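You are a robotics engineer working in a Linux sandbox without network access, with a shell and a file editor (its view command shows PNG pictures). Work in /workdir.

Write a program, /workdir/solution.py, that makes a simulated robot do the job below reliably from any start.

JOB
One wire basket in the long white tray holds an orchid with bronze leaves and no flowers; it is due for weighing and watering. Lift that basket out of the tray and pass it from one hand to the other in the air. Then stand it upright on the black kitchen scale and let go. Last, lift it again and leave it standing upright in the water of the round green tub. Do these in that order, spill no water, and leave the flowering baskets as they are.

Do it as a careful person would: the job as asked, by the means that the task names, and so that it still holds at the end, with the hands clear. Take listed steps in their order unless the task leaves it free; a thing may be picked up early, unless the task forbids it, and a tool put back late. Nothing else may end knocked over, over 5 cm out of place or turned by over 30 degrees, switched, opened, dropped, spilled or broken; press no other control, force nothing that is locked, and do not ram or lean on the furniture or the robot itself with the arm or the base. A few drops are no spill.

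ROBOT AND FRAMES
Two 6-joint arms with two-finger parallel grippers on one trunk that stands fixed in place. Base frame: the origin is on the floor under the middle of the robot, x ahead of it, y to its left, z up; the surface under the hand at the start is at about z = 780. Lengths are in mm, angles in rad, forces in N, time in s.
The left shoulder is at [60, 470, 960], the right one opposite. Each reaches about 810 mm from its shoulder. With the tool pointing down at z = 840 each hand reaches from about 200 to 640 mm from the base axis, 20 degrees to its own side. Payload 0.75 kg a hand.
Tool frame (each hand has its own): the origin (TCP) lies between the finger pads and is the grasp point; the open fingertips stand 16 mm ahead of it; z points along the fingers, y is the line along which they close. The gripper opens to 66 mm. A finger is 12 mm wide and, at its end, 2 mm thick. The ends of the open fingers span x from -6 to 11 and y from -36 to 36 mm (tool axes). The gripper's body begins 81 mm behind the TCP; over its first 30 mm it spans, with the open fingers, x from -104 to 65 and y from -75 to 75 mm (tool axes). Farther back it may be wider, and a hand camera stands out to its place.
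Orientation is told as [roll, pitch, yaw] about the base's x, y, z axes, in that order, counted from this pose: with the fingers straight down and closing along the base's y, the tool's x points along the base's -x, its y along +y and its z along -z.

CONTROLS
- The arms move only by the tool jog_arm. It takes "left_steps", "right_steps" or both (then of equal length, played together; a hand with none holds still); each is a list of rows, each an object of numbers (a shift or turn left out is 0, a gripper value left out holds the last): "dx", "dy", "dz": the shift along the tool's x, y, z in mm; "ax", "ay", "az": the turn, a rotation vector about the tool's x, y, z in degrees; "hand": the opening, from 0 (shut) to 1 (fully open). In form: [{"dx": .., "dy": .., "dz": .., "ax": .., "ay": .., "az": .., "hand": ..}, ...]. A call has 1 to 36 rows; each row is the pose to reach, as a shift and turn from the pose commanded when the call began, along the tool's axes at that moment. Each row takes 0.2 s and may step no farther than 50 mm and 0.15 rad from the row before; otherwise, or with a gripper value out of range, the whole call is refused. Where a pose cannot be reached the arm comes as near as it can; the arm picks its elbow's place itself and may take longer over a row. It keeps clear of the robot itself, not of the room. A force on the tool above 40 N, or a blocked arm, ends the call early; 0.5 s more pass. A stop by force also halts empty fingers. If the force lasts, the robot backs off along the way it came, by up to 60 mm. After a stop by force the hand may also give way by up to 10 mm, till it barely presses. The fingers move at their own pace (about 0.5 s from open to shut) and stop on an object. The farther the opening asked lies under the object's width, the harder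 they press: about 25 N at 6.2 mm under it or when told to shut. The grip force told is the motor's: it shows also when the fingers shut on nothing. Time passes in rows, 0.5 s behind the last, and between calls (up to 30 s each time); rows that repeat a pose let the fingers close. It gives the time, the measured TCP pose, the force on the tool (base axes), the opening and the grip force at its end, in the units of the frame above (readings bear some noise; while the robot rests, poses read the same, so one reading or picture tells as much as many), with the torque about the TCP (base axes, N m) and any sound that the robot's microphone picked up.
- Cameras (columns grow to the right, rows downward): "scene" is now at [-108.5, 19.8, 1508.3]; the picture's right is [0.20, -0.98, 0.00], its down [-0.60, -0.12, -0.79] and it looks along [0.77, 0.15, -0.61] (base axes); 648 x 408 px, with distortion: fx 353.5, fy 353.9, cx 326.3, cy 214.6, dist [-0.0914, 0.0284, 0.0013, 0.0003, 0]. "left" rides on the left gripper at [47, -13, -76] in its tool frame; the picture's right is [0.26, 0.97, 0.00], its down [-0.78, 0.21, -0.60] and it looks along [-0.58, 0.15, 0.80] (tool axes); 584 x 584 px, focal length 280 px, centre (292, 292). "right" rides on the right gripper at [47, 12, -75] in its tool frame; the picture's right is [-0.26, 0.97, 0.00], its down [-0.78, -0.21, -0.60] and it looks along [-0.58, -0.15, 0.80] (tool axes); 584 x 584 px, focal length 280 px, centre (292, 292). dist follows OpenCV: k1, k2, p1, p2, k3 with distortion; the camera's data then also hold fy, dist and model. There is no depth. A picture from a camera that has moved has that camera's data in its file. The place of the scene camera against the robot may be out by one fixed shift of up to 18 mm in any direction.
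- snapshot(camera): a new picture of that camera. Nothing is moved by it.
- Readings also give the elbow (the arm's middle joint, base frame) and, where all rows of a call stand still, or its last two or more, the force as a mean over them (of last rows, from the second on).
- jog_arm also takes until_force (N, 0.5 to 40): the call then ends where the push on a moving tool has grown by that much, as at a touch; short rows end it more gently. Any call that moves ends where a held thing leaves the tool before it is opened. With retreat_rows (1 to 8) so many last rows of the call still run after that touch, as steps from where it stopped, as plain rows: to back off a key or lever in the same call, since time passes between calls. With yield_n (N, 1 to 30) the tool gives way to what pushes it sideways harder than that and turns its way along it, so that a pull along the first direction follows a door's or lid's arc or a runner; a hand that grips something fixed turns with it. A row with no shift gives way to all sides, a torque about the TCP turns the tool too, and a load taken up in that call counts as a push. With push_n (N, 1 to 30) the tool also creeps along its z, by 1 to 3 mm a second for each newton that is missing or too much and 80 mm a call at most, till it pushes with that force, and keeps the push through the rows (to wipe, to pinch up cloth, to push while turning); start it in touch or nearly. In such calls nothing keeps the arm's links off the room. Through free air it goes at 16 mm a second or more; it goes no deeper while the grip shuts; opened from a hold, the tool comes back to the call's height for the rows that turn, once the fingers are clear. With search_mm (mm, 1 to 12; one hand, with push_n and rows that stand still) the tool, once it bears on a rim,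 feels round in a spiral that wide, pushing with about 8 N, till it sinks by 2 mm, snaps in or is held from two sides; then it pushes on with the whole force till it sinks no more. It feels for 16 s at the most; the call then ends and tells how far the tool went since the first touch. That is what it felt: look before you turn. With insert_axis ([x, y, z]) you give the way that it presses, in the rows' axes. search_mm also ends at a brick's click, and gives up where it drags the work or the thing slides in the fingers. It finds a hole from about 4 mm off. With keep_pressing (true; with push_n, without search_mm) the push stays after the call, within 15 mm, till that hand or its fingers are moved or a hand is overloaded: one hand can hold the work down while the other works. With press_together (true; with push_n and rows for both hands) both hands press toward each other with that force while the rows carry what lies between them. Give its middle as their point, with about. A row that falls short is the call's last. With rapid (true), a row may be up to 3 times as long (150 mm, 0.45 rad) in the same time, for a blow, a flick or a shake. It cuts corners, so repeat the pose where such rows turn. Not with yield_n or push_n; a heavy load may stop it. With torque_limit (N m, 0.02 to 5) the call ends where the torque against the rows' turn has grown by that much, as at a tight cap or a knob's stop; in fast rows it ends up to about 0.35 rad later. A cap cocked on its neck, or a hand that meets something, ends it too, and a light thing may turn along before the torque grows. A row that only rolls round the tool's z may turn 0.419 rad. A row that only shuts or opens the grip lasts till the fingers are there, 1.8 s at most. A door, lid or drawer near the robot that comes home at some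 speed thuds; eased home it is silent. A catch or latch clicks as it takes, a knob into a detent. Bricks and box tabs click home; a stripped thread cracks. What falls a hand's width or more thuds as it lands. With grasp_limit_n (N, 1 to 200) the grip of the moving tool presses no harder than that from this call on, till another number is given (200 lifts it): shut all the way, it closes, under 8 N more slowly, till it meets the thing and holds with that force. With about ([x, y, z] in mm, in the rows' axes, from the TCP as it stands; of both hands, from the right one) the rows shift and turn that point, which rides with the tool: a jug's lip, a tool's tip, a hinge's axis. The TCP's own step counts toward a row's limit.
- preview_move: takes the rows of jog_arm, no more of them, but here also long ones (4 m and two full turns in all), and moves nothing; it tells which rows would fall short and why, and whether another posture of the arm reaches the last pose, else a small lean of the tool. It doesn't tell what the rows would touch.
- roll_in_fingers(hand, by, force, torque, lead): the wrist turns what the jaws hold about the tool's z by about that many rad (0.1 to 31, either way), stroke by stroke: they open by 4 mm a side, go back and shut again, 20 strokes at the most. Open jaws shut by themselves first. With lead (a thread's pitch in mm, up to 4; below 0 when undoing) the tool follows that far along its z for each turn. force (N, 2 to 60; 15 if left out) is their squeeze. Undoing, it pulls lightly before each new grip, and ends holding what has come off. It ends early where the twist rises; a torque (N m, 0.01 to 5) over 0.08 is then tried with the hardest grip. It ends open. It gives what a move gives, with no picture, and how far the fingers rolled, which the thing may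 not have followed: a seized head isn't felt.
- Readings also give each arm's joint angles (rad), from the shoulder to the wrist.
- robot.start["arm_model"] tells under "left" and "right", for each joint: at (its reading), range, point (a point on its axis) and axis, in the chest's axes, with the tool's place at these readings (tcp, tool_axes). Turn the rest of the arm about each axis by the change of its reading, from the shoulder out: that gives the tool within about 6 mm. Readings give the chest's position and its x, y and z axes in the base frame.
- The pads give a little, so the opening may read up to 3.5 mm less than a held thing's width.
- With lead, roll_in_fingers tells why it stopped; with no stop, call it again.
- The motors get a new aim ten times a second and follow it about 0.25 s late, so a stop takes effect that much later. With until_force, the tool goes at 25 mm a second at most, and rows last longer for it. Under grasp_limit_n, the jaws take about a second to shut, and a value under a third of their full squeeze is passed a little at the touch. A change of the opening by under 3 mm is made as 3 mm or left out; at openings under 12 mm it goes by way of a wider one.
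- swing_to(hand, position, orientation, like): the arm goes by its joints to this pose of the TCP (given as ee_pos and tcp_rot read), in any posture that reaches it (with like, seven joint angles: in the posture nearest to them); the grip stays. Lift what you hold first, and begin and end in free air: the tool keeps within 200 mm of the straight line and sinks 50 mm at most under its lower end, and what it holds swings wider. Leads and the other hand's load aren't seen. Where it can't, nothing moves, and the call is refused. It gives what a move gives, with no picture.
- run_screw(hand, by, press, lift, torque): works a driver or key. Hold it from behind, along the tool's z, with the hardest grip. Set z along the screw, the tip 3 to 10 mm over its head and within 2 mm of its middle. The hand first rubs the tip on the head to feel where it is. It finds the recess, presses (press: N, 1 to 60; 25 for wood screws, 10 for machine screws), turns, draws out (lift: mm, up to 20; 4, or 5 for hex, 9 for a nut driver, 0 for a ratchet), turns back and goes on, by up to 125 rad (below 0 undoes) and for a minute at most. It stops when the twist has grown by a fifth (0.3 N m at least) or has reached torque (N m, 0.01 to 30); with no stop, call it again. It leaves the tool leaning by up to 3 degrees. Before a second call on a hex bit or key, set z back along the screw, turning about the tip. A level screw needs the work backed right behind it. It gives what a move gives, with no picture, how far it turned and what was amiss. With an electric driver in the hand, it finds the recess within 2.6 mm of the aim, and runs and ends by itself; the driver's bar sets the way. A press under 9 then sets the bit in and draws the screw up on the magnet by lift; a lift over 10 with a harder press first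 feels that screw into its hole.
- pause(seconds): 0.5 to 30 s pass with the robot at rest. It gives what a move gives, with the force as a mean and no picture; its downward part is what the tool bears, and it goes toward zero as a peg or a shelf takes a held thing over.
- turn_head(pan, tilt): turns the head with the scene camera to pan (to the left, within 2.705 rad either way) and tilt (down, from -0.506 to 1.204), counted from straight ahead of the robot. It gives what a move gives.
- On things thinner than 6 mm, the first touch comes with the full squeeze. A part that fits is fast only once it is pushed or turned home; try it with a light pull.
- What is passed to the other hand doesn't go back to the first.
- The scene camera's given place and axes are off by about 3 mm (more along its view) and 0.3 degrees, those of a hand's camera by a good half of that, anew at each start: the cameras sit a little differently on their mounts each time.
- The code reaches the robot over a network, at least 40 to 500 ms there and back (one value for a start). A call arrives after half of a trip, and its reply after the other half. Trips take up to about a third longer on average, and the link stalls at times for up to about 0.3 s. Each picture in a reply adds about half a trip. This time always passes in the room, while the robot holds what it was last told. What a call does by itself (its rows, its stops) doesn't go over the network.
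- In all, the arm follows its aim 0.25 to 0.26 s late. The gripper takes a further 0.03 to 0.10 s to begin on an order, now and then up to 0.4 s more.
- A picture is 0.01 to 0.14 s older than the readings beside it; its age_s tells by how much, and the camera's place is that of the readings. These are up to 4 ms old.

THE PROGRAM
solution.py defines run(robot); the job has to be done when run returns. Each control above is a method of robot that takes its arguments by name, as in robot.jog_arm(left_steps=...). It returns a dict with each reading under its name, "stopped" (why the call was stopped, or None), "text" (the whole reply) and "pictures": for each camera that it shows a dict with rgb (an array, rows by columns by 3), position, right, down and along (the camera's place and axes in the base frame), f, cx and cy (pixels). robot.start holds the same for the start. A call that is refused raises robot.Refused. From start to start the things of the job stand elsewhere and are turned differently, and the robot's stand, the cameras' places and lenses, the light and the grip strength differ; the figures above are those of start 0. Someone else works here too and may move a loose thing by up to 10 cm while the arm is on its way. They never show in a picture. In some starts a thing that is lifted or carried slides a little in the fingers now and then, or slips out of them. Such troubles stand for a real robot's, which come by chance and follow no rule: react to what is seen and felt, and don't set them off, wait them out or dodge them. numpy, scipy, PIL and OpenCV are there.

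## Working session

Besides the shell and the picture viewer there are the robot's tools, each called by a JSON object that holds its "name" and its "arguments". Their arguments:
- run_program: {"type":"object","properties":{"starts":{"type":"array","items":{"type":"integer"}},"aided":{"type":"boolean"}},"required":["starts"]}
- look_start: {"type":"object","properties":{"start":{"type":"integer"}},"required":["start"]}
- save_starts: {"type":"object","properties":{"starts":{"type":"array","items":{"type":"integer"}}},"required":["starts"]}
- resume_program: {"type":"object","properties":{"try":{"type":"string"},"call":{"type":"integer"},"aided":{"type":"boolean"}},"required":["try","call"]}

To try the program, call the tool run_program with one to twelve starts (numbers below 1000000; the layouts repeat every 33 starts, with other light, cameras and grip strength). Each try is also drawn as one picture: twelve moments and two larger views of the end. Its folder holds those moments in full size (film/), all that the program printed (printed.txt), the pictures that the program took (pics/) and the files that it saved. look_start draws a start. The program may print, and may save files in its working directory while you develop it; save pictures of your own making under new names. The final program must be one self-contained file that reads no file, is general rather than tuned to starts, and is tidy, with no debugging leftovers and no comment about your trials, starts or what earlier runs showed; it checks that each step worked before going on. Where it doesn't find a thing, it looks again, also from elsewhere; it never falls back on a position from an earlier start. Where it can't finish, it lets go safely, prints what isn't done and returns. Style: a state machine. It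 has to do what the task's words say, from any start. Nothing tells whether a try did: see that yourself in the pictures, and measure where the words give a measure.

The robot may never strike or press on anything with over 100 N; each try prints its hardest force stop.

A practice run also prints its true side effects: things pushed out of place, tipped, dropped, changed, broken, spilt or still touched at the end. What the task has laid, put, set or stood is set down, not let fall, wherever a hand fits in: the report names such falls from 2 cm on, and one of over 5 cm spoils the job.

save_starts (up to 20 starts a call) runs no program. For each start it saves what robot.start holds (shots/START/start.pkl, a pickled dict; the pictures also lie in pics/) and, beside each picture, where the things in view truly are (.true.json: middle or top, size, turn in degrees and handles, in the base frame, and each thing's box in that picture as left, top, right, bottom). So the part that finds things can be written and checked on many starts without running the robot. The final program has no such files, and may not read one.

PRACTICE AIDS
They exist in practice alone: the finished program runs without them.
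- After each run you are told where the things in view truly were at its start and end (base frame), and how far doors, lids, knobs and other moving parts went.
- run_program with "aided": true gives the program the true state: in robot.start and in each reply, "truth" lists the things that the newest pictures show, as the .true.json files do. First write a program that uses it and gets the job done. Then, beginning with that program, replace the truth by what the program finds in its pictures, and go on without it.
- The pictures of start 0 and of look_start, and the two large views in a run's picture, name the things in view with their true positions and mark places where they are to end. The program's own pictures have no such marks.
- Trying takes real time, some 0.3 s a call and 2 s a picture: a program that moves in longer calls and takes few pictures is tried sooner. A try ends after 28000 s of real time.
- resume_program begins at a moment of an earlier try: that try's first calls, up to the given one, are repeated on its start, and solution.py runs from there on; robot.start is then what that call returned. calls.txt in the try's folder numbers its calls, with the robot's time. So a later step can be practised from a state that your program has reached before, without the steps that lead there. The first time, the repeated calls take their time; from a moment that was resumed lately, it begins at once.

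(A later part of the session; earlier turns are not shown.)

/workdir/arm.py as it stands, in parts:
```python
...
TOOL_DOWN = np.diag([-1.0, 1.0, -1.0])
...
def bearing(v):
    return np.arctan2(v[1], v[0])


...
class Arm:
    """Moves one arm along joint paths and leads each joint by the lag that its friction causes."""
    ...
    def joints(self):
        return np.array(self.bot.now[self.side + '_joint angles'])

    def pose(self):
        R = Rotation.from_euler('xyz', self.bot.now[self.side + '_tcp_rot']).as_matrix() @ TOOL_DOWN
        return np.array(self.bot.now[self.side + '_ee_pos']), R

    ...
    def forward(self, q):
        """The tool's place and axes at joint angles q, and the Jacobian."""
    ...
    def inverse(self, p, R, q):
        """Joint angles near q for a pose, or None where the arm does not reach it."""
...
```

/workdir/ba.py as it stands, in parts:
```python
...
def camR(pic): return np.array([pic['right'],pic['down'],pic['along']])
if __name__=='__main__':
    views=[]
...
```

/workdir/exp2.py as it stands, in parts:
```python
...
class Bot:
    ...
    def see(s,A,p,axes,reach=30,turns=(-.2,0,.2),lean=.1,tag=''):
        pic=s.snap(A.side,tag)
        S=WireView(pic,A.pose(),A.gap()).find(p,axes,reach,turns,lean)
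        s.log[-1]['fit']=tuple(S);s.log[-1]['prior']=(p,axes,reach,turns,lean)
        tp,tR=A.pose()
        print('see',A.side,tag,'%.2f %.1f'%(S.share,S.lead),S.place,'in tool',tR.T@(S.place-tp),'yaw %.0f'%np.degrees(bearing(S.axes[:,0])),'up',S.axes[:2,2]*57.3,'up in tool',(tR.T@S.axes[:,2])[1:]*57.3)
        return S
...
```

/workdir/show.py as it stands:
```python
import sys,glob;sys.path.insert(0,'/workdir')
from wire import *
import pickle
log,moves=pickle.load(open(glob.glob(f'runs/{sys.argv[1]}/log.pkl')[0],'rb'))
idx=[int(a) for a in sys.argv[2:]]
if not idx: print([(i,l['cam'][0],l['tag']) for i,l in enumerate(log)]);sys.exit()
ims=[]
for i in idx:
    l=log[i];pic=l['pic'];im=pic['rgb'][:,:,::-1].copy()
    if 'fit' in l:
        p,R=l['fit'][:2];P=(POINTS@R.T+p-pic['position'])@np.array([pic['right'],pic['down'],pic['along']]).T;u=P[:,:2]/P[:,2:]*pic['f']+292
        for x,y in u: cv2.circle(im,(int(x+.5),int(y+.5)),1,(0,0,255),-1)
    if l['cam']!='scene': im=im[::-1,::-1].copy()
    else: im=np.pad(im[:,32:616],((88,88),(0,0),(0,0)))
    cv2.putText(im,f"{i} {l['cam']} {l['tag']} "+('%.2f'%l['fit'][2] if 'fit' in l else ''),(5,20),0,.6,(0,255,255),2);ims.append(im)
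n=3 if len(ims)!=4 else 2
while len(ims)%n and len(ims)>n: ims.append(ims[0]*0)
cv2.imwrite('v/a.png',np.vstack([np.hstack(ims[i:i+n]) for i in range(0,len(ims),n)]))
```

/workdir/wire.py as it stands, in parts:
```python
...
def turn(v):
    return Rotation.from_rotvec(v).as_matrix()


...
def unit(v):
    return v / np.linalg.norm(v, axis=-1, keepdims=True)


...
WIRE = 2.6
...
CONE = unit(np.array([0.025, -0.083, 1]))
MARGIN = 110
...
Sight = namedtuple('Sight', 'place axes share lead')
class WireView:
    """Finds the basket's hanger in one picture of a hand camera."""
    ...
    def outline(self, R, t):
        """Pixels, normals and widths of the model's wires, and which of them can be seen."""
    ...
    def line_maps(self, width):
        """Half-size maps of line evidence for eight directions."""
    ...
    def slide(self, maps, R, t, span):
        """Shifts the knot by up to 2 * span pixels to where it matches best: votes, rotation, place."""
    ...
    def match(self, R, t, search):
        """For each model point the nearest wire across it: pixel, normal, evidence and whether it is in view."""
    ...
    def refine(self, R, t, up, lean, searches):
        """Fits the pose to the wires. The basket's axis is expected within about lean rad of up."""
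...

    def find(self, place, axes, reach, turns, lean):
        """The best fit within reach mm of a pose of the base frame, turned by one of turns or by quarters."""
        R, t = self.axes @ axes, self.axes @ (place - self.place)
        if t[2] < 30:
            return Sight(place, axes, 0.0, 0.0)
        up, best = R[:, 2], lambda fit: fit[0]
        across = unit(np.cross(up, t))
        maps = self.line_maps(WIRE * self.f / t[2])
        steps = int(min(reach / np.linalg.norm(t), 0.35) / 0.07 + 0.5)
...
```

{"name": "run_program", "arguments": {"starts": [18], "aided": true}}

```text
start 18: the program crashed; ended at 38 s after 21 calls; force stops 1, the hardest at 40 N; side effects: basket bronze is still touched; basket bronze does not stay where it was left; picture: runs/008_start18/film.png
truly, at the start (base frame, mm): bronze wing basket middle [802.0, 364.0, 914.0], turned -174.0 degrees; kitchen scale pan top [378.0, 70.0, 798.0], turned -90.0 degrees; soak tub top [480.0, -150.0, 784.0], turned -90.0 degrees; kitchen scale tare button middle [274.0, 15.0, 799.0], slid to -0.0 (shut 0.0, open 2.0); kitchen scale middle [360.0, 70.0, 789.0], turned -90.0 degrees; soaking tub middle [480.0, -150.0, 831.0], turned -90.0 degrees; feed meter key middle [530.0, 74.0, 797.0], slid to -0.0 (shut 0.0, open 2.0); feed meter middle [530.0, 135.0, 788.0], turned -90.0 degrees; long orchid leaf middle [657.0, -244.0, 927.0], turned to -0.0 degrees (shut -60.0, open 70.0)
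truly, at the end (base frame, mm): bronze wing basket middle [811.0, 310.0, 1016.0], turned 170.0 degrees; kitchen scale pan top [378.0, 70.0, 798.0], turned -90.0 degrees; soak tub top [480.0, -150.0, 784.0], turned -90.0 degrees; bronze wing label middle [801.0, 307.0, 1031.0], turned to -0.3 degrees (shut -35.0, open 50.0); bronze wing orchid middle [800.0, 317.0, 952.0], turned 170.0 degrees; long orchid leaf middle [657.0, -244.0, 927.0], turned to -0.0 degrees (shut -60.0, open 70.0); soaking tub middle [480.0, -150.0, 831.0], turned -90.0 degrees; long orchid leaf middle [689.0, -211.0, 938.0], turned to 0.0 degrees (shut -60.0, open 70.0); long orchid leaf middle [708.0, -230.0, 945.0], turned to 0.0 degrees (shut -60.0, open 70.0); red velvet label middle [932.0, 591.0, 930.0], turned to -0.1 degrees (shut -35.0, open 50.0); long orchid leaf middle [747.0, -139.0, 1049.0], turned to -0.0 degrees (shut -60.0, open 70.0); long orchid leaf middle [726.0, -239.0, 943.0], turned to 0.1 degrees (shut -60.0, open 70.0); plant tray middle [786.0, 506.0, 808.0], turned -90.0 degrees; long orchid leaf middle [725.0, -196.0, 938.0], turned to 0.0 degrees (shut -60.0, open 70.0); lava crumb middle [772.0, 104.0, 788.0], turned 120.0 degrees; lava stone middle [881.0, 582.0, 830.0], turned 85.0 degrees
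truly, parts that move: kitchen scale tare button slides from 0 (shut) to 2 (open) mm: -0 at the start, -0 to -0 on the way, -0 at the end; feed meter key slides from 0 (shut) to 2 (open) mm: -0 at the start, -0 to -0 on the way, -0 at the end; long orchid leaf turns from -60 (shut) to 70 (open) degrees: -0 at the start, -0 to -0 on the way, -0 at the end; rose skirt label turns from -35 (shut) to 50 (open) degrees: -0 at the start, -0 to -0 on the way, -0 at the end; long orchid leaf turns from -60 (shut) to 70 (open) degrees: -0 at the start, -0 to -0 on the way, -0 at the end; long orchid leaf turns from -60 (shut) to 70 (open) degrees: 0 at the start, 0 to 0 on the way, 0 at the end; long orchid leaf turns from -60 (shut) to 70 (open) degrees: 0 at the start, 0 to 0 on the way, 0 at the end; long orchid leaf turns from -60 (shut) to 70 (open) degrees: -0 at the start, -0 to -0 on the way, -0 at the end
t back45 0.87 6.3 [796.3 381.7 999.7] in tool [-10.2  -1.3  36.9] yaw -127 up [-0.   2.6] up in tool [ 2.7 10.1]
at 21.6 [810.5 381.6 988.4] [ 0.2 -1.6 -0.6] q [ 58.6  53.4  28.8 -36. ] lag [0.  3.  0.2 0.2 0.4 0.1] F [ 2.6 -0.8 -4.8] 66.0
see left back0 0.78 2.3 [ 796.5  380.1 1000.9] in tool [-14.8   0.  -11.7] yaw -127 up [0.7 3. ] up in tool [ 3.1 11.1]
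at 24.3 [810.5 381.4 989.5] [ 0.  -0.2 -0.6] q [ 58.5  53.3  29.2 -36.1] lag [-0.1  3.1  0.1 -0.2  0.2  0.3] F [12.9 -1.7 -7.2] 66.0
see left back0 0.80 0.0 [794.7 379.7 998.3] in tool [-11.5   0.  -14.1] yaw -128 up [0.9 2.9] up in tool [ 3.  11.3]
TRUE shut [ 794.  368. 1010.] lean [-7. -4. 93.] yaw -128.0 tilt 4 foot 783.0 gaps 19.8 66.0 N 4.6 0.0
see left shut 0.67 2.0 [794.5 380.8 999.6] in tool [-11.5   1.3 -13.9] yaw 144 up [-2.8 -3.2] up in tool [-3.1  6.9]
lifted 33.3 [ 832.7  376.9 1066.2] [  1.5  -0.  -30. ] q [ 59.1  35.4  55.1 -21.2] lag [-0.1  3.6  3.  -2.1 -0.7  2.8] F [  5.2  -0.2 -14.4] 19.8
TRUE lifted [ 817.  366. 1086.] lean [ 4. -4. 94.] yaw -127.0 tilt 8 foot 853.0 gaps 19.8 66.0 N 4.3 0.3
see left lifted 0.70 1.9 [ 823.9  379.2 1085. ] in tool [-19.8   3.3  -5.9] yaw 143 up [ 2.2 -3.8] up in tool [-3.8  9.5]
ring [-54.5 133. ]
!! stopped in row 11 (left hand): the force on the tool passed its limit at 40 N (the readings are from after the stop); the commanded pose is now the measured one []
Traceback (most recent call last):
  File "solution.py", line 9, in run
    try: job(B)
         ~~~^^^
  File "solution.py", line 55, in job
    L.through([(w+HAND_LENGTH*level(a,PITCH)[:,2],level(a,PITCH)) for a in hs]);B.diag(L,'yawed');B.tb('yawed')
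    ~~~~~~~~~^^^^^^^^^^^^^^^^^^^^^^^^^^^^^^^^^^^^^^^^^^^^^^^^^^^^^^^^^^^^^^^^^^
  File "/workdir/arm.py", line 131, in through
    self.follow(path[1:], **options)
    ~~~~~~~~~~~^^^^^^^^^^^^^^^^^^^^^
  File "/workdir/arm.py", line 104, in follow
    self.play(aims[first:first + 36], options)
    ~~~~~~~~~^^^^^^^^^^^^^^^^^^^^^^^^^^^^^^^^^
  File "/workdir/arm.py", line 122, in play
    raise Trouble(self.bot.now['stopped'] or f'the {self.side} hand fell short')
arm.Trouble: stopped in row 11 (left hand): the force on the tool passed its limit at 40 N (the readings are from after the stop); the commanded pose is now the measured one
```

```bash
cd /workdir && head -8 runs/008_start18/printed.txt; python3 - <<'E'
import pickle,numpy as np
np.set_printoptions(precision=1,suppress=True,linewidth=170)
log,moves=pickle.load(open('runs/008_start18/log.pkl','rb'))
for n,kw,o in moves[-4:]:
    r=kw.get('left_steps',[]);print(n,len(r),o['time'],np.degrees(o['left_joint angles']),o['left_ee_pos'],o['left_contact_force'],o['left_wrist_torque'])
print(moves[-1][2]['text'])
for r in moves[-1][1]['left_steps'][:13]: print(np.array(list(r.values())))
print(np.degrees(log[0]['r']['arm_model']['left']['range']))
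E
python3 show.py 008_start18; python3 show.py 008_start18 3 5 7
```

```text
pan [378.  70. 798.] tub [ 480. -150.  784.]
head [  -8.1    6.  -129.     0. ]
at 10.3 [708.6 356.8 998.5] [ 0.1 -0.2  2.2] q [ 39.9  88.8  28.2 -52.9] lag [ 0.2  0.2  0.8  0.2  0.9 -0.2] F [-13.8   3.6   5.1] 66.0
see left back100 0.90 7.9 [792.8 381.5 996.2] in tool [17.  15.7 84.6] yaw -128 up [0.1 2.3] up in tool [ 2.2 10.2]
at 13.1 [761.7 379.4 983.3] [-0.3  1.1 -2.2] q [ 49.1  73.7  25.6 -46.1] lag [0.  0.3 1.  0.1 0.  0.1] F [-19.4   2.4   4.6] 66.0
see left back45 0.87 6.3 [796.3 381.7 999.7] in tool [-10.2  -1.3  36.9] yaw -127 up [-0.   2.6] up in tool [ 2.7 10.1]
at 21.6 [810.5 381.6 988.4] [ 0.2 -1.6 -0.6] q [ 58.6  53.4  28.8 -36. ] lag [0.  3.  0.2 0.2 0.4 0.1] F [ 2.6 -0.8 -4.8] 66.0
see left back0 0.78 2.3 [ 796.5  380.1 1000.9] in tool [-14.8   0.  -11.7] yaw -127 up [0.7 3. ] up in tool [ 3.1 11.1]
jog_arm 3 24.3 [ 11.1  58.5   0.   53.3  29.2 -36.1 -27.6] [810.5, 381.4, 989.5] [12.9, -1.7, -7.2] [0.03, 0.07, -0.08]
jog_arm 3 27.9 [ 11.2  58.4   0.   53.2  30.1 -36.1 -28.1] [810.3, 381.2, 990.7] [-1.8, 1.2, -0.4] [-0.05, -0.32, 0.14]
jog_arm 14 33.3 [ 11.2  59.1   0.   35.4  55.1 -21.2 -55.9] [832.7, 376.9, 1066.2] [5.2, -0.2, -14.4] [0.04, -0.38, 0.33]
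jog_arm 35 38.0 [ 11.3  59.2   0.   31.4  -4.4 -10.6   4.7] [829.1, 313.3, 1094.0] [-10.2, 3.7, -1.9] [-0.11, -0.5, -0.03]
time: 38.0
left_ee_pos: [829.1, 313.3, 1094.0]
left_tcp_rot: [-3.114, -1.396, 2.903]
left_contact_force: [-10.2, 3.7, -1.9]
left_wrist_torque: [-0.11, -0.5, -0.03]
left_finger_gap: 19.6
left_gripper_force: 4.5
left_joint angles: [0.197, 1.033, 0.0, 0.548, -0.077, -0.185, 0.082]
left_elbow: [342.9, 414.0, 1062.1]
right_ee_pos: [402.4, -219.1, 1119.5]
right_tcp_rot: [0.035, -1.288, 1.016]
right_contact_force: [3.3, 0.1, 2.5]
right_wrist_torque: [-0.05, 0.02, 0.17]
right_finger_gap: 66.0
right_gripper_force: 0.0
right_joint angles: [0.328, -0.278, 0.0, 2.152, -1.651, -0.693, 1.443]
right_elbow: [36.1, -478.0, 1265.0]
left joints allow a turn about the tool's z of: [3.142, -2.967]
chest position: [0.1, 0.0, 960.1]
chest axes: [[1.0, 0.0, -0.0001], [0.0, 1.0, 0.0], [0.0001, 0.0, 1.0]]
head pan, tilt: [-0.005, 0.693]
stops so far: 1, the hardest at 40 N
stopped in row 11 (left hand): the force on the tool passed its limit at 40 N (the readings are from after the stop); the commanded pose is now the measured one
[-29.7  -0.4   2.2   0.3  -2.3  -0.3]
[-32.4 -14.1   1.6   4.2  -3.   -1.5]
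[-32.4 -26.    0.3   7.7  -3.   -2. ]
[-32.8 -32.   -0.6   9.4  -3.1  -2.2]
[-32.4 -37.7  -1.6  11.1  -2.9  -2.4]
[-33.  -43.5  -2.9  12.8  -3.   -2.7]
[-32.6 -49.   -4.2  14.4  -2.8  -2.9]
[-33.3 -54.6  -5.7  16.1  -2.9  -3.2]
[-33.  -60.1  -7.4  17.7  -2.8  -3.4]
[-35.8 -65.7  -9.4  19.5  -3.5  -3.8]
[-37.6 -72.  -11.9  21.4  -3.9  -4.1]
[-38.3 -77.7 -14.3  23.2  -4.   -4.4]
[-38.1 -83.6 -16.9  25.1  -3.9  -4.6]
[[-175.  175.]
 [-104.   70.]
 [   0.    0.]
 [   2.  178.]
 [-175.  175.]
 [-105.  126.]
 [-175.  175.]]
[(0, 'l', 'back100'), (1, 'l', 'back45'), (2, 'l', 'back0'), (3, 'l', 'back0'), (4, 's', 'shut'), (5, 'l', 'shut'), (6, 's', 'lifted'), (7, 'l', 'lifted')]
```

View /workdir/v/a.png

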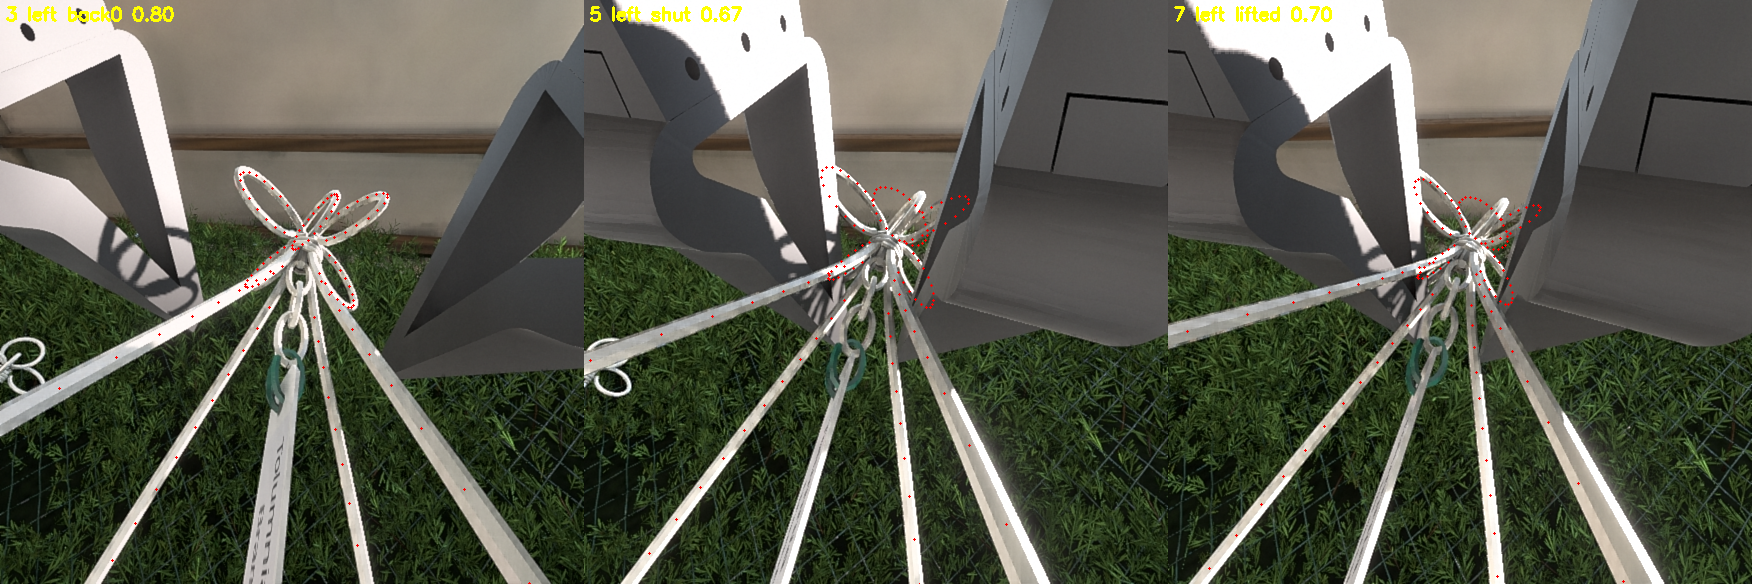

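```bash
cd /workdir && for r in 003_start16 004_start0 005_start0; do echo == $r; cut -c1-220 runs/$r/printed.txt | grep -v '^see' | head -60; done
```

```text
== 003_start16
== 004_start0
head -19.499443850966557 15.0 14.0
swing left [ 0.6  0.  -4.2] [-0.2  0.3  0.   0.1 -0.3  0.6  0.1]
go left [656.3 228.6 992. ] n 2 err [ 0.5 -0.5  0.5] [-0.  -0.2  0.2] F [-15.9, 6.9, 2.9]
go left [ 702.   205.7 1002. ] n 1 err [ 0.8 -1.   0.4] [-0.1 -0.  -0.1] F [-18.5, 8.7, 1.5]
go left [ 752.4  206.  1001.7] n 6 err [ 0.2  0.5 -5.7] [ 0.5  0.2 -0.1] F [21.1, -9.4, -5.8]
go left [751.2 207.1 997.7] n 2 err [ 0.4  0.4 -1.3] [0.1 0.2 0.1] F [20.4, -9.5, -7.1]
grip left 19.2 25.3
TRUE shut [[767.0, 212.0, 1008.0]] -4.0 1 [784.0, 1046.0]
!! stopped in row 7 (left hand): the force on the tool passed its limit at 40 N (the readings are from after the stop); the commanded pose is now the measured one []
!! stopped in row 3 (left hand): the force on the tool passed its limit at 40 N (the readings are from after the stop); the commanded pose is now the measured one []
!! stopped in row 2 (left hand): the force on the tool passed its limit at 40 N (the readings are from after the stop); the commanded pose is now the measured one []
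!! stopped in row 5 (left hand): the force on the tool passed its limit at 40 N (the readings are from after the stop); the commanded pose is now the measured one []
go left [ 751.   206.6 1100.4] n 6 err [  7.9  -3.3 -70.2] [2.5 5.  0.2] F [-1.1, 0.7, -0.7]
TRUE lifted [[775.0, 206.0, 1040.0]] -5.0 5 [812.0, 1082.0]
18.8
go left [ 560.  230. 1085.] n 1 err [  2.8  -0.8 -14.1] [0.7 1.4 0.1] F [17.2, -7.6, -7.7]
go left [ 470.   60. 1075.] n 2 err [-1.7 -0.4 -1.5] [ 0.2 -0.2 -0.6] F [-16.5, 7.6, -3.2]
TRUE there [[491.0, 61.0, 1091.0]] -88.0 5 [863.0, 1132.0]
18.2
go right [ 330. -250. 1100.] n 1 err [ 2.7  2.1 -5.9] [-0.1  0.7  0. ] F [13.7, 11.3, 7.8]
swing right [ 0.8  0.7 -1.7] [ 0.   0.2  0.  -0.3 -0.4  0.4  0.2]
go right [ 456.6 -111.1 1028. ] n 5 err [ 0.4 -0.1 -1.6] [-0.   0.2 -0. ] F [-8.8, -4.2, -1.5]
go right [ 456.6  -51.1 1028. ] n 4 err [ 0.   0.8 -0.6] [ 0. -0. -0.] F [5.6, 2.4, 2.9]
go right [ 456.6   -1.1 1028. ] n 2 err [ 1.2  0.  -1.6] [-0.1  0.2 -0.1] F [-14.6, -10.4, 2.4]
TRUE  [[492.0, 60.0, 1091.0]] -88.0 5 [863.0, 1132.0]
== 005_start0
go right [ 280. -300. 1100.] n 1 err [ 3.1  1.4 -1.6] [0.2 0.3 0.1] F [10.1, 9.7, 6.0]
swing left [  5.7  -1.5 -19.2] [-0.2  1.9  0.  -0.2  0.   0.7 -0.1]
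swing 5.8 p [ 491.7  170.2 1100.8] q [  1.1 118.6 -27.2] dq [-0.2  1.9 -0.2  0.   0.7 -0.1] tau [ 0.4  3.2 -1.6 -0.   0.5  0.1] F [12.5 -9.8 -1. ]
at 740 0 11.0 p [666.   47.8 976.7] q [ 49.7  65.4 -23.6] dq [-0.1  0.5  0.7  0.   0.2 -0.1] tau [-0.3 -2.3  1.8 -0.  -0.7 -0.1] F [-19.5  14.2   1.9]
up 15 12.3 p [667.2  47.  976. ] q [ 49.6  64.7 -21.7] dq [-0.1  1.8  0.4  0.1  0.3 -0.2] tau [0.1 2.1 2.4 0.1 0.4 0.1] F [-6.7  4.4 -3.6]
up 30 13.6 p [667.7  46.6 974.6] q [ 49.5  64.4 -20. ] dq [-0.1  3.   0.8  0.   0.1 -0.1] tau [-0.6  6.   3.1  0.1  1.3  0. ] F [ 3.8 -1.6 -8.6]
up 45 14.9 p [667.9  46.2 989.4] q [ 48.3  63.7 -18. ] dq [-0.1  3.   0.9  0.1  0.1 -0.1] tau [-1.1  5.7  3.8  0.   1.3 -0. ] F [-0.6  2.2 -8.4]
up 60 16.1 p [ 668.4   45.8 1003.7] q [ 47.2  62.8 -16. ] dq [-0.1  2.9  1.   0.   0.1 -0.1] tau [0.4 6.1 4.2 0.1 1.4 0.1] F [-2.2  0.9 -8.9]
up 80 17.4 p [ 669.5   45.  1024.4] q [ 45.9  61.1 -13. ] dq [-0.1  2.9  0.9 -0.2  0.2  0.1] tau [-0.8  5.6  4.  -0.   1.3 -0.1] F [-2.3  2.9 -8.5]
up 100 18.7 p [ 670.1   44.6 1044.7] q [ 44.7  59.4 -10.1] dq [-0.1  2.7  1.2 -0.1  0.   0. ] tau [-0.   6.1  4.4 -0.   1.5 -0. ] F [-2.9  2.1 -9.1]
pause 22.6 p [ 669.9   44.2 1048.6] q [ 44.6  59.  -10. ] dq [-0.1  2.6  0.8 -0.1  0.1  0. ] tau [-0.1  5.2  3.1  0.   1.1  0. ] F [ 1.5 -0.8 -7.2]
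dn 80 24.0 p [ 668.6   44.7 1044.9] q [ 44.6  60.5 -12.7] dq [-0.1  1.5  0.3 -0.2  0.5  0.2] tau [-0.1  0.2 -2.4 -0.1 -0.2 -0.1] F [ 15.6 -10.6   2.6]
dn 60 25.3 p [ 667.1   46.  1041.7] q [ 44.7  61.9 -15.4] dq [-0.1  0.4  0.1 -0.1  0.6  0.2] tau [-1.  -2.9 -2.7 -0.  -0.6 -0.1] F [ 6.4 -2.8  5.4]
at 740 25 31.3 p [664.5  47.5 976.9] q [48.1 51.6 16.9] dq [-0.1  0.4  1.1  0.6  0.1 -0.7] tau [-0.5 -0.2  3.9  0.   2.2  0.1] F [-22.7  16.7  -0.9]
up 15 32.6 p [665.4  46.5 988.6] q [48.  49.3 19.4] dq [-0.1  0.8  0.6  0.7  0.2 -0.9] tau [0.3 1.3 4.7 0.1 2.6 0.1] F [-22.8  15.5  -3.4]
up 30 33.9 p [ 666.1   46.2 1001. ] q [47.9 46.9 22.2] dq [-0.1  1.1  0.4  0.6  0.4 -0.6] tau [-0.   2.2  4.8  0.1  2.7  0.1] F [-20.7  14.5  -5. ]
up 45 35.3 p [ 666.7   46.3 1015.1] q [47.8 44.5 24.8] dq [-0.1  1.1  0.6  0.4  0.4 -0.5] tau [-0.3  2.3  5.   0.1  3.   0.1] F [-21.3  15.5  -5.6]
up 60 36.5 p [ 666.7   46.3 1029.9] q [47.7 41.9 27.5] dq [-0.1  1.   0.9  0.4  0.1 -0.5] tau [-0.3  1.8  3.4  0.   2.   0. ] F [-14.7  10.7  -4.7]
up 80 37.8 p [ 666.1   46.2 1055.9] q [47.7 37.  31.8] dq [-0.1  0.3  1.1  0.5  0.  -0.5] tau [0.4 1.9 5.2 0.1 3.9 0.1] F [-28.   19.   -7.5]
up 100 39.1 p [ 666.2   46.6 1075.9] q [49.1 30.6 36.9] dq [-0.1  0.   1.8  0.3 -0.3 -0.3] tau [-0.1  2.4  5.1  0.1  4.2  0.1] F [-27.6  19.5  -9. ]
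pause 43.0 p [ 666.3   46.1 1076.4] q [49.2 30.3 37. ] dq [-0.1  0.1  1.5  0.3 -0.1 -0.3] tau [-0.3  1.7  3.9  0.   3.3  0. ] F [-21.6  15.6  -7. ]
dn 80 44.3 p [ 669.1   44.6 1035. ] q [49.9 35.9 32.5] dq [-0.1  2.5  0.   0.2  0.7 -0.2] tau [ 0.2 -0.9 -4.4  0.  -3.6  0. ] F [ 27.  -19.1   5.2]
dn 60 45.6 p [ 668.4   44.8 1008.4] q [49.7 41.1 28. ] dq [-0.1  3.   0.1  0.2  0.7 -0.1] tau [ 0.3  0.4 -4.6 -0.  -3.7 -0.1] F [ 31.  -22.2   2.6]
at 620 0 50.5 p [565.8 115.5 979.2] q [ 29.6 103.8 -41.6] dq [ 0.1  0.3  0.7  0.3  0.8 -0.1] tau [-0.2 -2.8  1.3 -0.  -0.5 -0.1] F [-10.8   8.1   4.9]
up 15 51.8 p [566.2 115.3 975.4] q [ 29.6 103.6 -40. ] dq [ 0.1  2.2  0.8  0.3  0.2 -0.1] tau [ 0.2  4.6  4.  -0.   1.3  0. ] F [-3.9  2.3 -8.3]
up 30 53.1 p [567.  114.9 987.2] q [ 28.  103.1 -37.6] dq [ 0.1  2.3  0.8  0.4  0.3 -0.1] tau [-0.4  5.3  3.9  0.1  1.4  0. ] F [-1.2  1.7 -9.3]
up 45 54.4 p [ 567.5  115.  1002.4] q [ 26.3 102.5 -35.4] dq [ 0.1  2.3  0.9  0.4  0.2 -0.2] tau [-0.3  5.9  4.5  0.1  1.6  0. ] F [ -1.5   1.7 -10.4]
up 60 55.7 p [ 568.6  114.2 1017.3] q [ 24.8 101.7 -32.9] dq [ 0.1  2.4  0.9  0.5  0.3 -0.4] tau [0.  5.4 4.3 0.1 1.5 0.1] F [-2.2  1.4 -9.6]
up 80 57.0 p [ 570.1  113.2 1036.9] q [ 23.  100.2 -29.7] dq [ 0.   2.5  0.6  0.5  0.3 -0.5] tau [-0.1  5.4  4.3  0.   1.5  0. ] F [-1.7  1.5 -9.7]
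up 100 58.3 p [ 570.3  113.1 1057.7] q [ 21.   98.8 -26.3] dq [ 0.   2.4  0.7  0.4  0.4 -0.4] tau [0.2 5.6 4.2 0.  1.5 0.1] F [-1.   0.2 -9.8]
pause 62.2 p [ 570.5  113.1 1060.1] q [ 20.9  98.6 -26.3] dq [ 0.   2.2  0.5  0.4  0.4 -0.4] tau [0.4 4.2 2.6 0.  1.  0.1] F [ 0.9 -1.5 -7.1]
dn 80 63.5 p [ 569.1  113.8 1064.5] q [ 20.9  99.4 -29.4] dq [ 0.   0.5 -0.2  0.3  0.6 -0.1] tau [-0.1 -2.7 -3.2 -0.  -0.8 -0. ] F [ 4.7 -3.   6. ]
dn 60 64.8 p [ 568.4  113.9 1045.8] q [ 22.7 100.8 -32.7] dq [ 0.   0.3 -0.1  0.1  0.5  0. ] tau [ 0.4 -3.1 -3.  -0.  -0.8  0. ] F [ 2.8 -2.8  6.3]
```

```bash
cd /workdir && cut -c1-220 runs/005_start0/printed.txt | grep -v '^see' | tail -n +31 | head -40; python3 - <<'E'
import pickle,numpy as np
np.set_printoptions(precision=1,suppress=True,linewidth=170)
d=pickle.load(open('runs/004_start0/log.pkl','rb'))
print(type(d),len(d))
try:
    log,moves=d
    for n,kw,o in moves:
        r=kw.get('left_steps',[])
        if r and 25<o['time']<75: print(n,len(r),o['time'],np.degrees(o['left_joint angles'])[[1,3,5]],o['left_ee_pos'],o['left_contact_force'],np.array(list(r[-1].values()))[:3],o['stopped'] and o['stopped'][:18])
except Exception as e: print(e)
E
cat runs/004_start0/calls.txt | sed -n 15,34p
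```

```text
pause 62.2 p [ 570.5  113.1 1060.1] q [ 20.9  98.6 -26.3] dq [ 0.   2.2  0.5  0.4  0.4 -0.4] tau [0.4 4.2 2.6 0.  1.  0.1] F [ 0.9 -1.5 -7.1]
dn 80 63.5 p [ 569.1  113.8 1064.5] q [ 20.9  99.4 -29.4] dq [ 0.   0.5 -0.2  0.3  0.6 -0.1] tau [-0.1 -2.7 -3.2 -0.  -0.8 -0. ] F [ 4.7 -3.   6. ]
dn 60 64.8 p [ 568.4  113.9 1045.8] q [ 22.7 100.8 -32.7] dq [ 0.   0.3 -0.1  0.1  0.5  0. ] tau [ 0.4 -3.1 -3.  -0.  -0.8  0. ] F [ 2.8 -2.8  6.3]
<class 'tuple'> 2
'tuple' object has no attribute 'get'
15 21.8 s jog_arm
16 22.2 s snapshot
17 24.6 s jog_arm
18 25.0 s snapshot
19 26.1 s snapshot
20 28.5 s jog_arm
21 30.6 s jog_arm
22 31.9 s jog_arm
23 33.8 s jog_arm
24 35.0 s jog_arm
25 37.0 s jog_arm
26 37.4 s snapshot
27 38.4 s snapshot
28 41.9 s jog_arm
29 45.0 s jog_arm
30 46.3 s jog_arm
31 46.7 s snapshot
32 47.7 s snapshot
33 50.2 s jog_arm
34 54.6 s swing_to
```

```bash
cd /workdir && python3 - <<'E'
import pickle,numpy as np
np.set_printoptions(precision=1,suppress=True,linewidth=170)
log,moves=pickle.load(open('runs/004_start0/log.pkl','rb'))
for m in moves[8:24]:
    o=[x for x in m if isinstance(x,dict) and 'time' in x][0]
    print(o['time'],np.degrees(o['left_joint angles'])[[1,3,4,5]],o['left_ee_pos'],o['left_contact_force'],o['left_wrist_torque'],[ (np.array(x) if isinstance(x,np.ndarray) else type(x).__name__) for x in m[:-1]][:3],o['stopped'] and o['stopped'][:18])
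E
sed -n 1,60p exp.py
```

```text
16.8 [ 51.2  59.3  50.2 -29.5] [752.7, 206.7, 995.2] [12.9, -4.2, -3.6] [0.06, 0.31, -0.38] ['str', 'tuple'] None
18.2 [ 51.1  59.3  49.7 -29.5] [752.6, 206.5, 996.0] [21.1, -9.4, -5.8] [-0.03, 0.23, -0.14] ['str', 'tuple'] None
20.5 [ 51.   59.6  49.9 -29.9] [751.9, 207.8, 995.3] [25.0, -11.3, -5.9] [-0.05, 0.36, -0.31] ['str', 'tuple'] None
21.8 [ 50.9  59.8  49.6 -29.9] [751.6, 207.5, 996.4] [20.4, -9.5, -7.1] [-0.1, 0.21, -0.11] ['str', 'tuple'] None
24.6 [ 50.6  59.8  49.  -30. ] [751.0, 206.6, 1000.4] [19.1, -7.8, -0.2] [0.06, 0.16, -0.26] ['str', 'tuple'] None
28.5 [ 49.8  54.9  69.3 -23.7] [756.5, 203.8, 1013.5] [8.4, -2.5, -0.9] [-0.11, 0.18, -0.35] ['str', 'tuple'] stopped in row 7 (
30.6 [ 49.6  53.1  74.7 -23.4] [758.1, 204.4, 1023.3] [22.8, -10.8, -24.4] [0.17, -0.29, 0.46] ['str', 'tuple'] None
31.9 [ 49.6  52.8  74.6 -23.4] [758.5, 203.8, 1025.8] [-0.2, 0.8, -2.1] [0.11, -0.22, 0.2] ['str', 'tuple'] stopped in row 3 (
33.8 [ 49.5  52.2  76.6 -23.3] [758.8, 204.1, 1029.9] [19.3, -10.0, -22.0] [0.1, -0.17, 0.17] ['str', 'tuple'] None
35.0 [ 49.5  52.2  75.3 -23.2] [759.0, 202.9, 1031.3] [-2.9, 1.8, 0.2] [0.11, -0.12, -0.03] ['str', 'tuple'] stopped in row 2 (
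37.0 [ 49.5  52.3  75.5 -23.2] [758.9, 203.3, 1030.2] [-1.1, 0.7, -0.7] [0.12, -0.14, 0.14] ['str', 'tuple'] stopped in row 5 (
41.9 [ 12.6 110.5 -47.3 -41.9] [562.8, 229.2, 1070.9] [17.2, -7.6, -7.7] [0.22, 0.24, 0.4] ['str', 'tuple'] None
45.0 [ 24.4  89.  -78.5 -64.7] [465.0, 63.2, 1088.5] [-16.7, 7.7, -3.9] [0.06, 0.07, 0.52] ['str', 'tuple'] None
46.3 [ 27.   87.8 -78.4 -66. ] [468.3, 59.6, 1073.5] [-16.5, 7.6, -3.2] [0.36, -0.12, 0.35] ['str', 'tuple'] None
50.2 [ 27.1  87.6 -78.4 -66.1] [468.8, 59.0, 1074.4] [-13.0, 5.8, -2.3] [0.31, -0.12, 0.29] ['str', 'tuple'] None
54.6 [ 27.2  87.4 -78.4 -66.1] [469.0, 58.8, 1074.7] [-10.1, 4.3, -0.8] [0.31, -0.13, 0.2] ['str', 'tuple'] None
import pickle
import numpy as np
from kin import *
from wire import *
np.set_printoptions(precision=1,suppress=True,linewidth=160)
class Bot:
    def __init__(s,robot):
        s.robot=robot;s.r=robot.start;s.log=[];s.moves=[]
        s.M={k:Model(robot.start,k) for k in('left','right')}
        s.cmd={k:pose(s.r,k) for k in s.M};s.truth=robot.start.get('truth')
    def pose(s,k): return pose(s.r,k)
    def q(s,k): return np.array(s.r[k+'_joint angles'])
    def rec(s,k):
        s.moves.append((k,s.cmd[k],{a:b for a,b in s.r.items() if a not in('pictures','truth')}))
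        if s.r['stopped'] or 'reach' in s.r['text']: print('!!',s.r['stopped'],[l for l in s.r['text'].split('\n') if 'reach' in l])
    def jog(s,k,p,R,step=30,**kw):
        p0,Ra=s.pose(k);rows=rows_to(p0,Ra,p,R,step=step,hold=1)
        s.r=s.robot.jog_arm(**{k+'_steps':rows},**kw)
        c,C=s.cmd[k];s.cmd[k]=(c+C@Ra.T@(p-p0),C@Ra.T@R);s.rec(k)
    def go(s,k,p,R,tol=2,n=6,step=30):
        for i in range(n):
            s.jog(k,p,R,step);e=s.pose(k)[0]-p
            if np.linalg.norm(e)<tol:break
        print('go',k,p,'n',i+1,'err',e,np.degrees(vec(s.pose(k)[1]@R.T)),'F',s.r[k+'_contact_force'])
    def swing(s,k,p,R):
        M=s.M[k];az=np.arctan2(p[1]-M.pt[0][1],p[0]-60)*M.ax[0][2]
        q,e=M.ik(p,R,[az,0,0,2,0,-.6,0])
        s.r=s.robot.swing_to(hand=k,position=list(map(float,p)),orientation=list(map(float,R2rpy(R))),like=list(map(float,q)))
        s.cmd[k]=(p,R);s.rec(k);print('swing',k,s.pose(k)[0]-p,np.degrees(s.q(k)-q))
    def grip(s,k,v,**kw):
        s.r=s.robot.jog_arm(**{k+'_steps':[{'hand':v}]*3},**kw);s.rec(k)
        print('grip',k,s.r[k+'_finger_gap'],s.r[k+'_gripper_force'])
    def snap(s,cam,tag=''):
        o=s.robot.snapshot(camera=cam);s.truth=o.get('truth')
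        s.log.append(dict(cam=cam,tag=tag,pic=o['pictures'][cam],truth=s.truth,r={a:b for a,b in s.r.items() if a not in('pictures','truth')}))
        return o['pictures'][cam]
    def basket(s):
        return [t for t in s.truth if t['name']=='bronze wing basket'][0]
    def tb(s,tag=''):
        s.snap('scene',tag);b=s.basket();print('TRUE',tag,b['handles'],b['yaw'],b['tilt'],b['foot_top_z']);return b
    def see(s,k,p,yaw,reach=30,turns=(-.2,0,.2),tag=''):
        pic=s.snap(k,tag);Rc=np.array([pic['right'],pic['down'],pic['along']])
        sc,R,t=WireView(pic).find(Rc@rv([0,0,yaw]),Rc@(p-pic['position']),reach,turns)
        s.log[-1]['fit']=(sc,R,t);s.log[-1]['prior']=(p,yaw)
        Rw=Rc.T@R;pw=Rc.T@t+pic['position'];tp,tR=s.pose(k)
        print('see',k,tag,'%.2f'%sc,pw,'in tool',tR.T@(pw-tp),'yaw %.0f'%np.degrees(np.arctan2(Rw[1,0],Rw[0,0])),'up',Rw[:2,2]*57.3)
        return pw,Rw
    def save(s): pickle.dump((s.log,s.moves),open('log.pkl','wb'))
def yawof(R): return np.arctan2(R[1,0],R[0,0])
def diag(B,k,tag=''):
    M=B.M[k];r=B.r;q=B.q(k);qc,e=M.ik(*B.cmd[k],q)
    p,R,P,A=M.fk(q,True);J=np.vstack([np.cross(A,p-P).T/1000,A.T])
    tau=J.T@np.r_[r[k+'_contact_force'],r[k+'_wrist_torque']];j=[0,1,3,4,5,6]
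    print(tag,r['time'],'p',np.array(r[k+'_ee_pos']),'q',np.degrees(q)[[1,3,5]],'dq',np.degrees(q-qc)[j],'tau',tau[j],'F',np.array(r[k+'_contact_force']))
def cjog(B,k,p,R,step=20,hold=1,**kw):
    rows=rows_to(*B.cmd[k],p,R,step=step,hold=hold)
    B.r=B.robot.jog_arm(**{k+'_steps':rows},**kw);B.cmd[k]=(np.array(p,float),R)
    if B.r['stopped']: B.cmd[k]=B.pose(k);print('STOP',B.r['stopped'][:30])
```

```bash
cd /workdir && cat > fmodel.py <<'E'
from arm import *
import pickle
from scipy.optimize import least_squares
np.set_printoptions(precision=2,suppress=True,linewidth=170)
class B: pass
def arms(s):
    b=B();b.now=pickle.load(open(f'shots/{s}/start.pkl','rb'));return b,{k:Arm(b,k) for k in('left','right')}
data=[]
for run,s in (('006_start18',18),('008_start18',18)):
    log,moves=pickle.load(open(f'runs/{run}/log.pkl','rb'));b,A=arms(s)
    for n,kw,o in moves:
        b.now.update(o)
        for k,a in A.items():
            if n=='swing_to' and kw['hand']==k: a.aim=(np.array(kw['position']),Rotation.from_euler('xyz',kw['orientation']).as_matrix()@TOOL_DOWN)
            elif k+'_steps' in kw:
                r=kw[k+'_steps'][-1];g=lambda *n:np.array([r.get(x,0) for x in n])
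                a.aim=(a.aim[0]+a.aim[1]@g('dx','dy','dz'),a.aim[1]@turn(np.radians(g('ax','ay','az'))))
            else: continue
            if o['stopped']: a.aim=a.pose();continue
            q=a.joints();data.append((a,q,a.inverse(*a.aim,q)-q,np.r_[o[k+'_contact_force'],o[k+'_wrist_torque']]))
for run,s in (('005_start0',0),):
    log,moves=pickle.load(open(f'runs/{run}/log.pkl','rb'));b,A=arms(s)
    for k,cmd,o in moves:
        b.now.update(o);a=A[k];q=a.joints();qc=a.inverse(*cmd,q)
        if qc is not None and not o['stopped']: data.append((a,q,qc-q,np.r_[o[k+'_contact_force'],o[k+'_wrist_torque']]))
print(len(data))
J6=[0,1,3,4,5,6]
def pred(x,a,q,d):
    p,R,J=a.forward(q);J=J[:,J6].copy();J[:3]/=1000;J[3:]/=200
    tau=x[:6]*d[J6]
    tau[1:3]+=x[6:8]*J[2,1:3]
    Wt=np.r_[1,1,1,[x[9]]*3];Js=J*Wt[:,None]
    return -Wt*np.linalg.solve(Js@Js.T+x[8]**2*np.eye(6),Js@tau)
res=lambda x:np.concatenate([(pred(x,a,q,d)-w)*[1,1,1,10,10,10] for a,q,d,w in data])
r=least_squares(res,[150,150,150,20,20,20,0,0,.03,.3],loss='soft_l1',f_scale=2);print(r.x,np.std(res(r.x).reshape(-1,6),0))
for a,q,d,w in data[:40:2]: print(np.degrees(q)[[1,3]],np.degrees(d)[[1,3,5]],w[:3],pred(r.x,a,q,d)[:3])
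E
python3 fmodel.py
```

```text
36
[23.63 27.18 23.01  9.32 43.1   4.   -0.22  0.21  0.    0.  ] [11.82  4.93  4.5   1.11  2.59  2.74]
[ 22.17 106.28] [-0.18  0.14 -0.6 ] [3.3 0.  5.3] [0.45 0.23 0.42]
[34.78 95.8 ] [-0.25 -0.77 -0.46] [-13.    2.4   5.1] [-1.3   0.25  0.2 ]
[53.29 61.71] [-0.61 -0.5  -0.13] [-22.3   3.    3.7] [-1.36  0.22 -0.18]
[53.29 61.42] [-2.45  0.13 -0.54] [10.7 -1.9 -2.7] [ 4.84 -0.47 -1.18]
[53.23 61.59] [-2.61  0.19 -0.45] [10.3 -4.   0.6] [ 4.93 -0.7  -1.34]
[53.57 39.71] [-3.46 -0.04 -0.19] [-6.   0.2 -8.9] [ 2.88 -1.07 -1.67]
[43.72 59.19] [-3.49 -0.16  0.03] [27.8 -6.1 -8.2] [ 2.49 -0.98 -1.88]
[ 15.81 106.28] [-0.14 -0.8  -0.35] [-14.8  -6.4   1.3] [-1.01 -0.35 -0.23]
[ 19.82 102.62] [-0.57 -0.3   0.14] [-12.4 -10.4   0.4] [-0.22 -0.72 -0.37]
[25.1 91.1] [-0.27 -1.02 -0.35] [-14.6 -10.2   0.9] [-1.28 -0.85 -0.31]
[24.98 91.27] [-2.51 -1.08 -0.11] [-0.1 -0.1 -7.2] [ 0.57  0.59 -1.72]
[  6.82 107.77] [-0.22  0.1  -0.41] [2.4 0.8 4.9] [0.17 0.39 0.15]
[39.88 88.81] [-0.24 -0.77 -0.9 ] [-13.8   3.6   5.1] [-0.56  0.2   0.46]
[58.73 53.  ] [-0.65 -0.4  -0.36] [-25.8   3.8   5.2] [-0.31  0.06 -0.05]
[58.61 53.29] [-2.55  0.82 -0.41] [17.  -2.4 -4.8] [ 7.55 -0.92 -1.23]
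[58.61 53.4 ] [-2.99 -0.19 -0.45] [ 2.6 -0.8 -4.8] [ 5.19 -0.7  -1.57]
[58.38 53.23] [-2.97 -0.07 -0.23] [-1.8  1.2 -0.4] [ 4.77 -0.66 -1.62]
[-13.98  97.8 ] [-0.61  0.21  0.18] [10.1  9.7  6. ] [ 0.91  0.12 -0.35]
```

```bash
cd /workdir && python3 - <<'E'
s=open('wire.py').read()
a=s.index("    def find(self")
s=s[:a]+'''    def find(self, place, axes, reach, twist, lean):
        """The best fit within reach mm of a pose of the base frame, and within twist rad about its axis."""
        R, t = self.axes @ axes, self.axes @ (place - self.place)
        if t[2] < 30:
            return Sight(place, axes, 0.0, 0.0)
        up, best = R[:, 2], lambda fit: fit[0]
        across = unit(np.cross(up, t))
        maps = self.line_maps(WIRE * self.f / t[2])
        steps = int(min(reach / np.linalg.norm(t), 0.35) / 0.07 + 0.5)
        scales = np.exp(0.07 * np.arange(-steps, steps + 1))
        span = int(np.clip(reach * self.f / t[2] / 2, 6, MARGIN))
        leans = (-lean, 0, lean)
        turns = np.linspace(-twist, twist, 2 * int(twist / 0.25) + 3)
        turned = [turn(across * pitch) @ R @ turn(CONE * a) for a in turns for pitch in leans]
        votes = sorted((max((self.slide(maps, Rt, t * s, span) for s in scales), key=best) for Rt in turned), key=best)
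        places = []
        for _, _, other in votes[::-1]:
            if len(places) < 3 and all(np.linalg.norm(unit(other) - unit(p)) > 0.05 for p in places):
                places.append(other)
        fits = [self.refine(Rt, t, up, lean, (7, 5, 4, 3, 2)) for Rt in turned]
        for t in places:
            starts = [max((self.slide(maps, turn(unit(t) * roll) @ Rt, t * s, 6) for roll in leans
                           for s in (0.9, 0.95, 1, 1.05, 1.1)), key=best) for Rt in turned]
            fits += [self.refine(Rc, tc, up, lean, (5, 4, 3, 2)) for _, Rc, tc in sorted(starts, key=best)[-12:]]
        quarters = range(4 if twist > 1 else 1)
        for _ in range(2):
            _, _, R, t = max(fits, key=best)
            fits += [self.refine(R @ turn(CONE * (quarter * np.pi / 2 + a)), t * s, up, lean, (5, 3, 2, 1.5))
                     for quarter in quarters for a, s in ((0, 1), (-0.12, 1), (0.12, 1), (0, 0.95), (0, 1.05))]
        score, share, R, t = max(fits, key=best)
        crosswise = max((fit[0] for fit in fits if abs(fit[2][:, 0] @ R[:, 0]) < 0.5), default=0)
        return Sight(self.axes.T @ t + self.place, self.axes.T @ R, share, score - crosswise)
'''
open('wire.py','w').write(s)
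E
cat > refit.py <<'E'
import sys,time,glob,pickle;sys.path.insert(0,'/workdir')
from arm import *
np.set_printoptions(precision=1,suppress=True,linewidth=170)
def tool(l):
    side=l['cam'];return (np.array(l['r'][side+'_ee_pos']),Rotation.from_euler('xyz',l['r'][side+'_tcp_rot']).as_matrix()@TOOL_DOWN),l['r'][side+'_finger_gap']
def draw(l,S,tag=''):
    pic=l['pic'];im=pic['rgb'][:,:,::-1].copy();V=WireView(pic,*tool(l))
    R,t=V.axes@S.axes,V.axes@(S.place-V.place);u,n,e,seen=V.match(R,t,.7);u=V.outline(R,t)[0]
    for (x,y),ee,s in zip(u,e,seen): cv2.circle(im,(int(x+.5),int(y+.5)),1,(255,0,0) if not s else (0,0,255) if ee<.4 else (0,200,0),-1)
    im=im[::-1,::-1].copy();cv2.putText(im,tag+' %.2f'%S.share,(5,20),0,.6,(0,255,255),2);return im
def rep(i,l,S):
    (p,R),g=tool(l);print(i,l['tag'],'%.2f %.1f'%(S.share,S.lead),S.place,R.T@(S.place-p),np.degrees(bearing(S.axes[:,0])).round(),S.axes[:2,2]*57.3,(R.T@S.axes[:,2])[1:]*57.3)
if __name__=='__main__':
    log,moves=pickle.load(open('runs/008_start18/log.pkl','rb'));ims=[]
    S=Sight(*log[2]['fit']);was=tool(log[2])[0]
    for i in (3,5,7):
        l=log[i];(p,R),g=tool(l);M=R@was[1].T
        S=WireView(l['pic'],(p,R),g).find(p+M@(S.place-was[0]),M@S.axes,12,.3,.15);was=(p,R);rep(i,l,S);ims.append(draw(l,S))
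    cv2.imwrite('v/a.png',np.hstack(ims))
E
python3 refit.py
```

```text
3 back0 0.81 32.3 [795.1 379.9 998.9] [-12.    0.1 -13.6] -127.0 [0.8 2.9] [ 3.  11.2]
5 shut 0.74 20.4 [ 797.9  381.5 1005.1] [-16.3   1.6  -9.6] -126.0 [ 2.  -1.8] [-2.2 11.8]
7 lifted 0.72 18.9 [ 821.9  378.3 1082.5] [-17.6   2.6  -8.3] -126.0 [ 7.3 -1.6] [-2.2 14.7]
```

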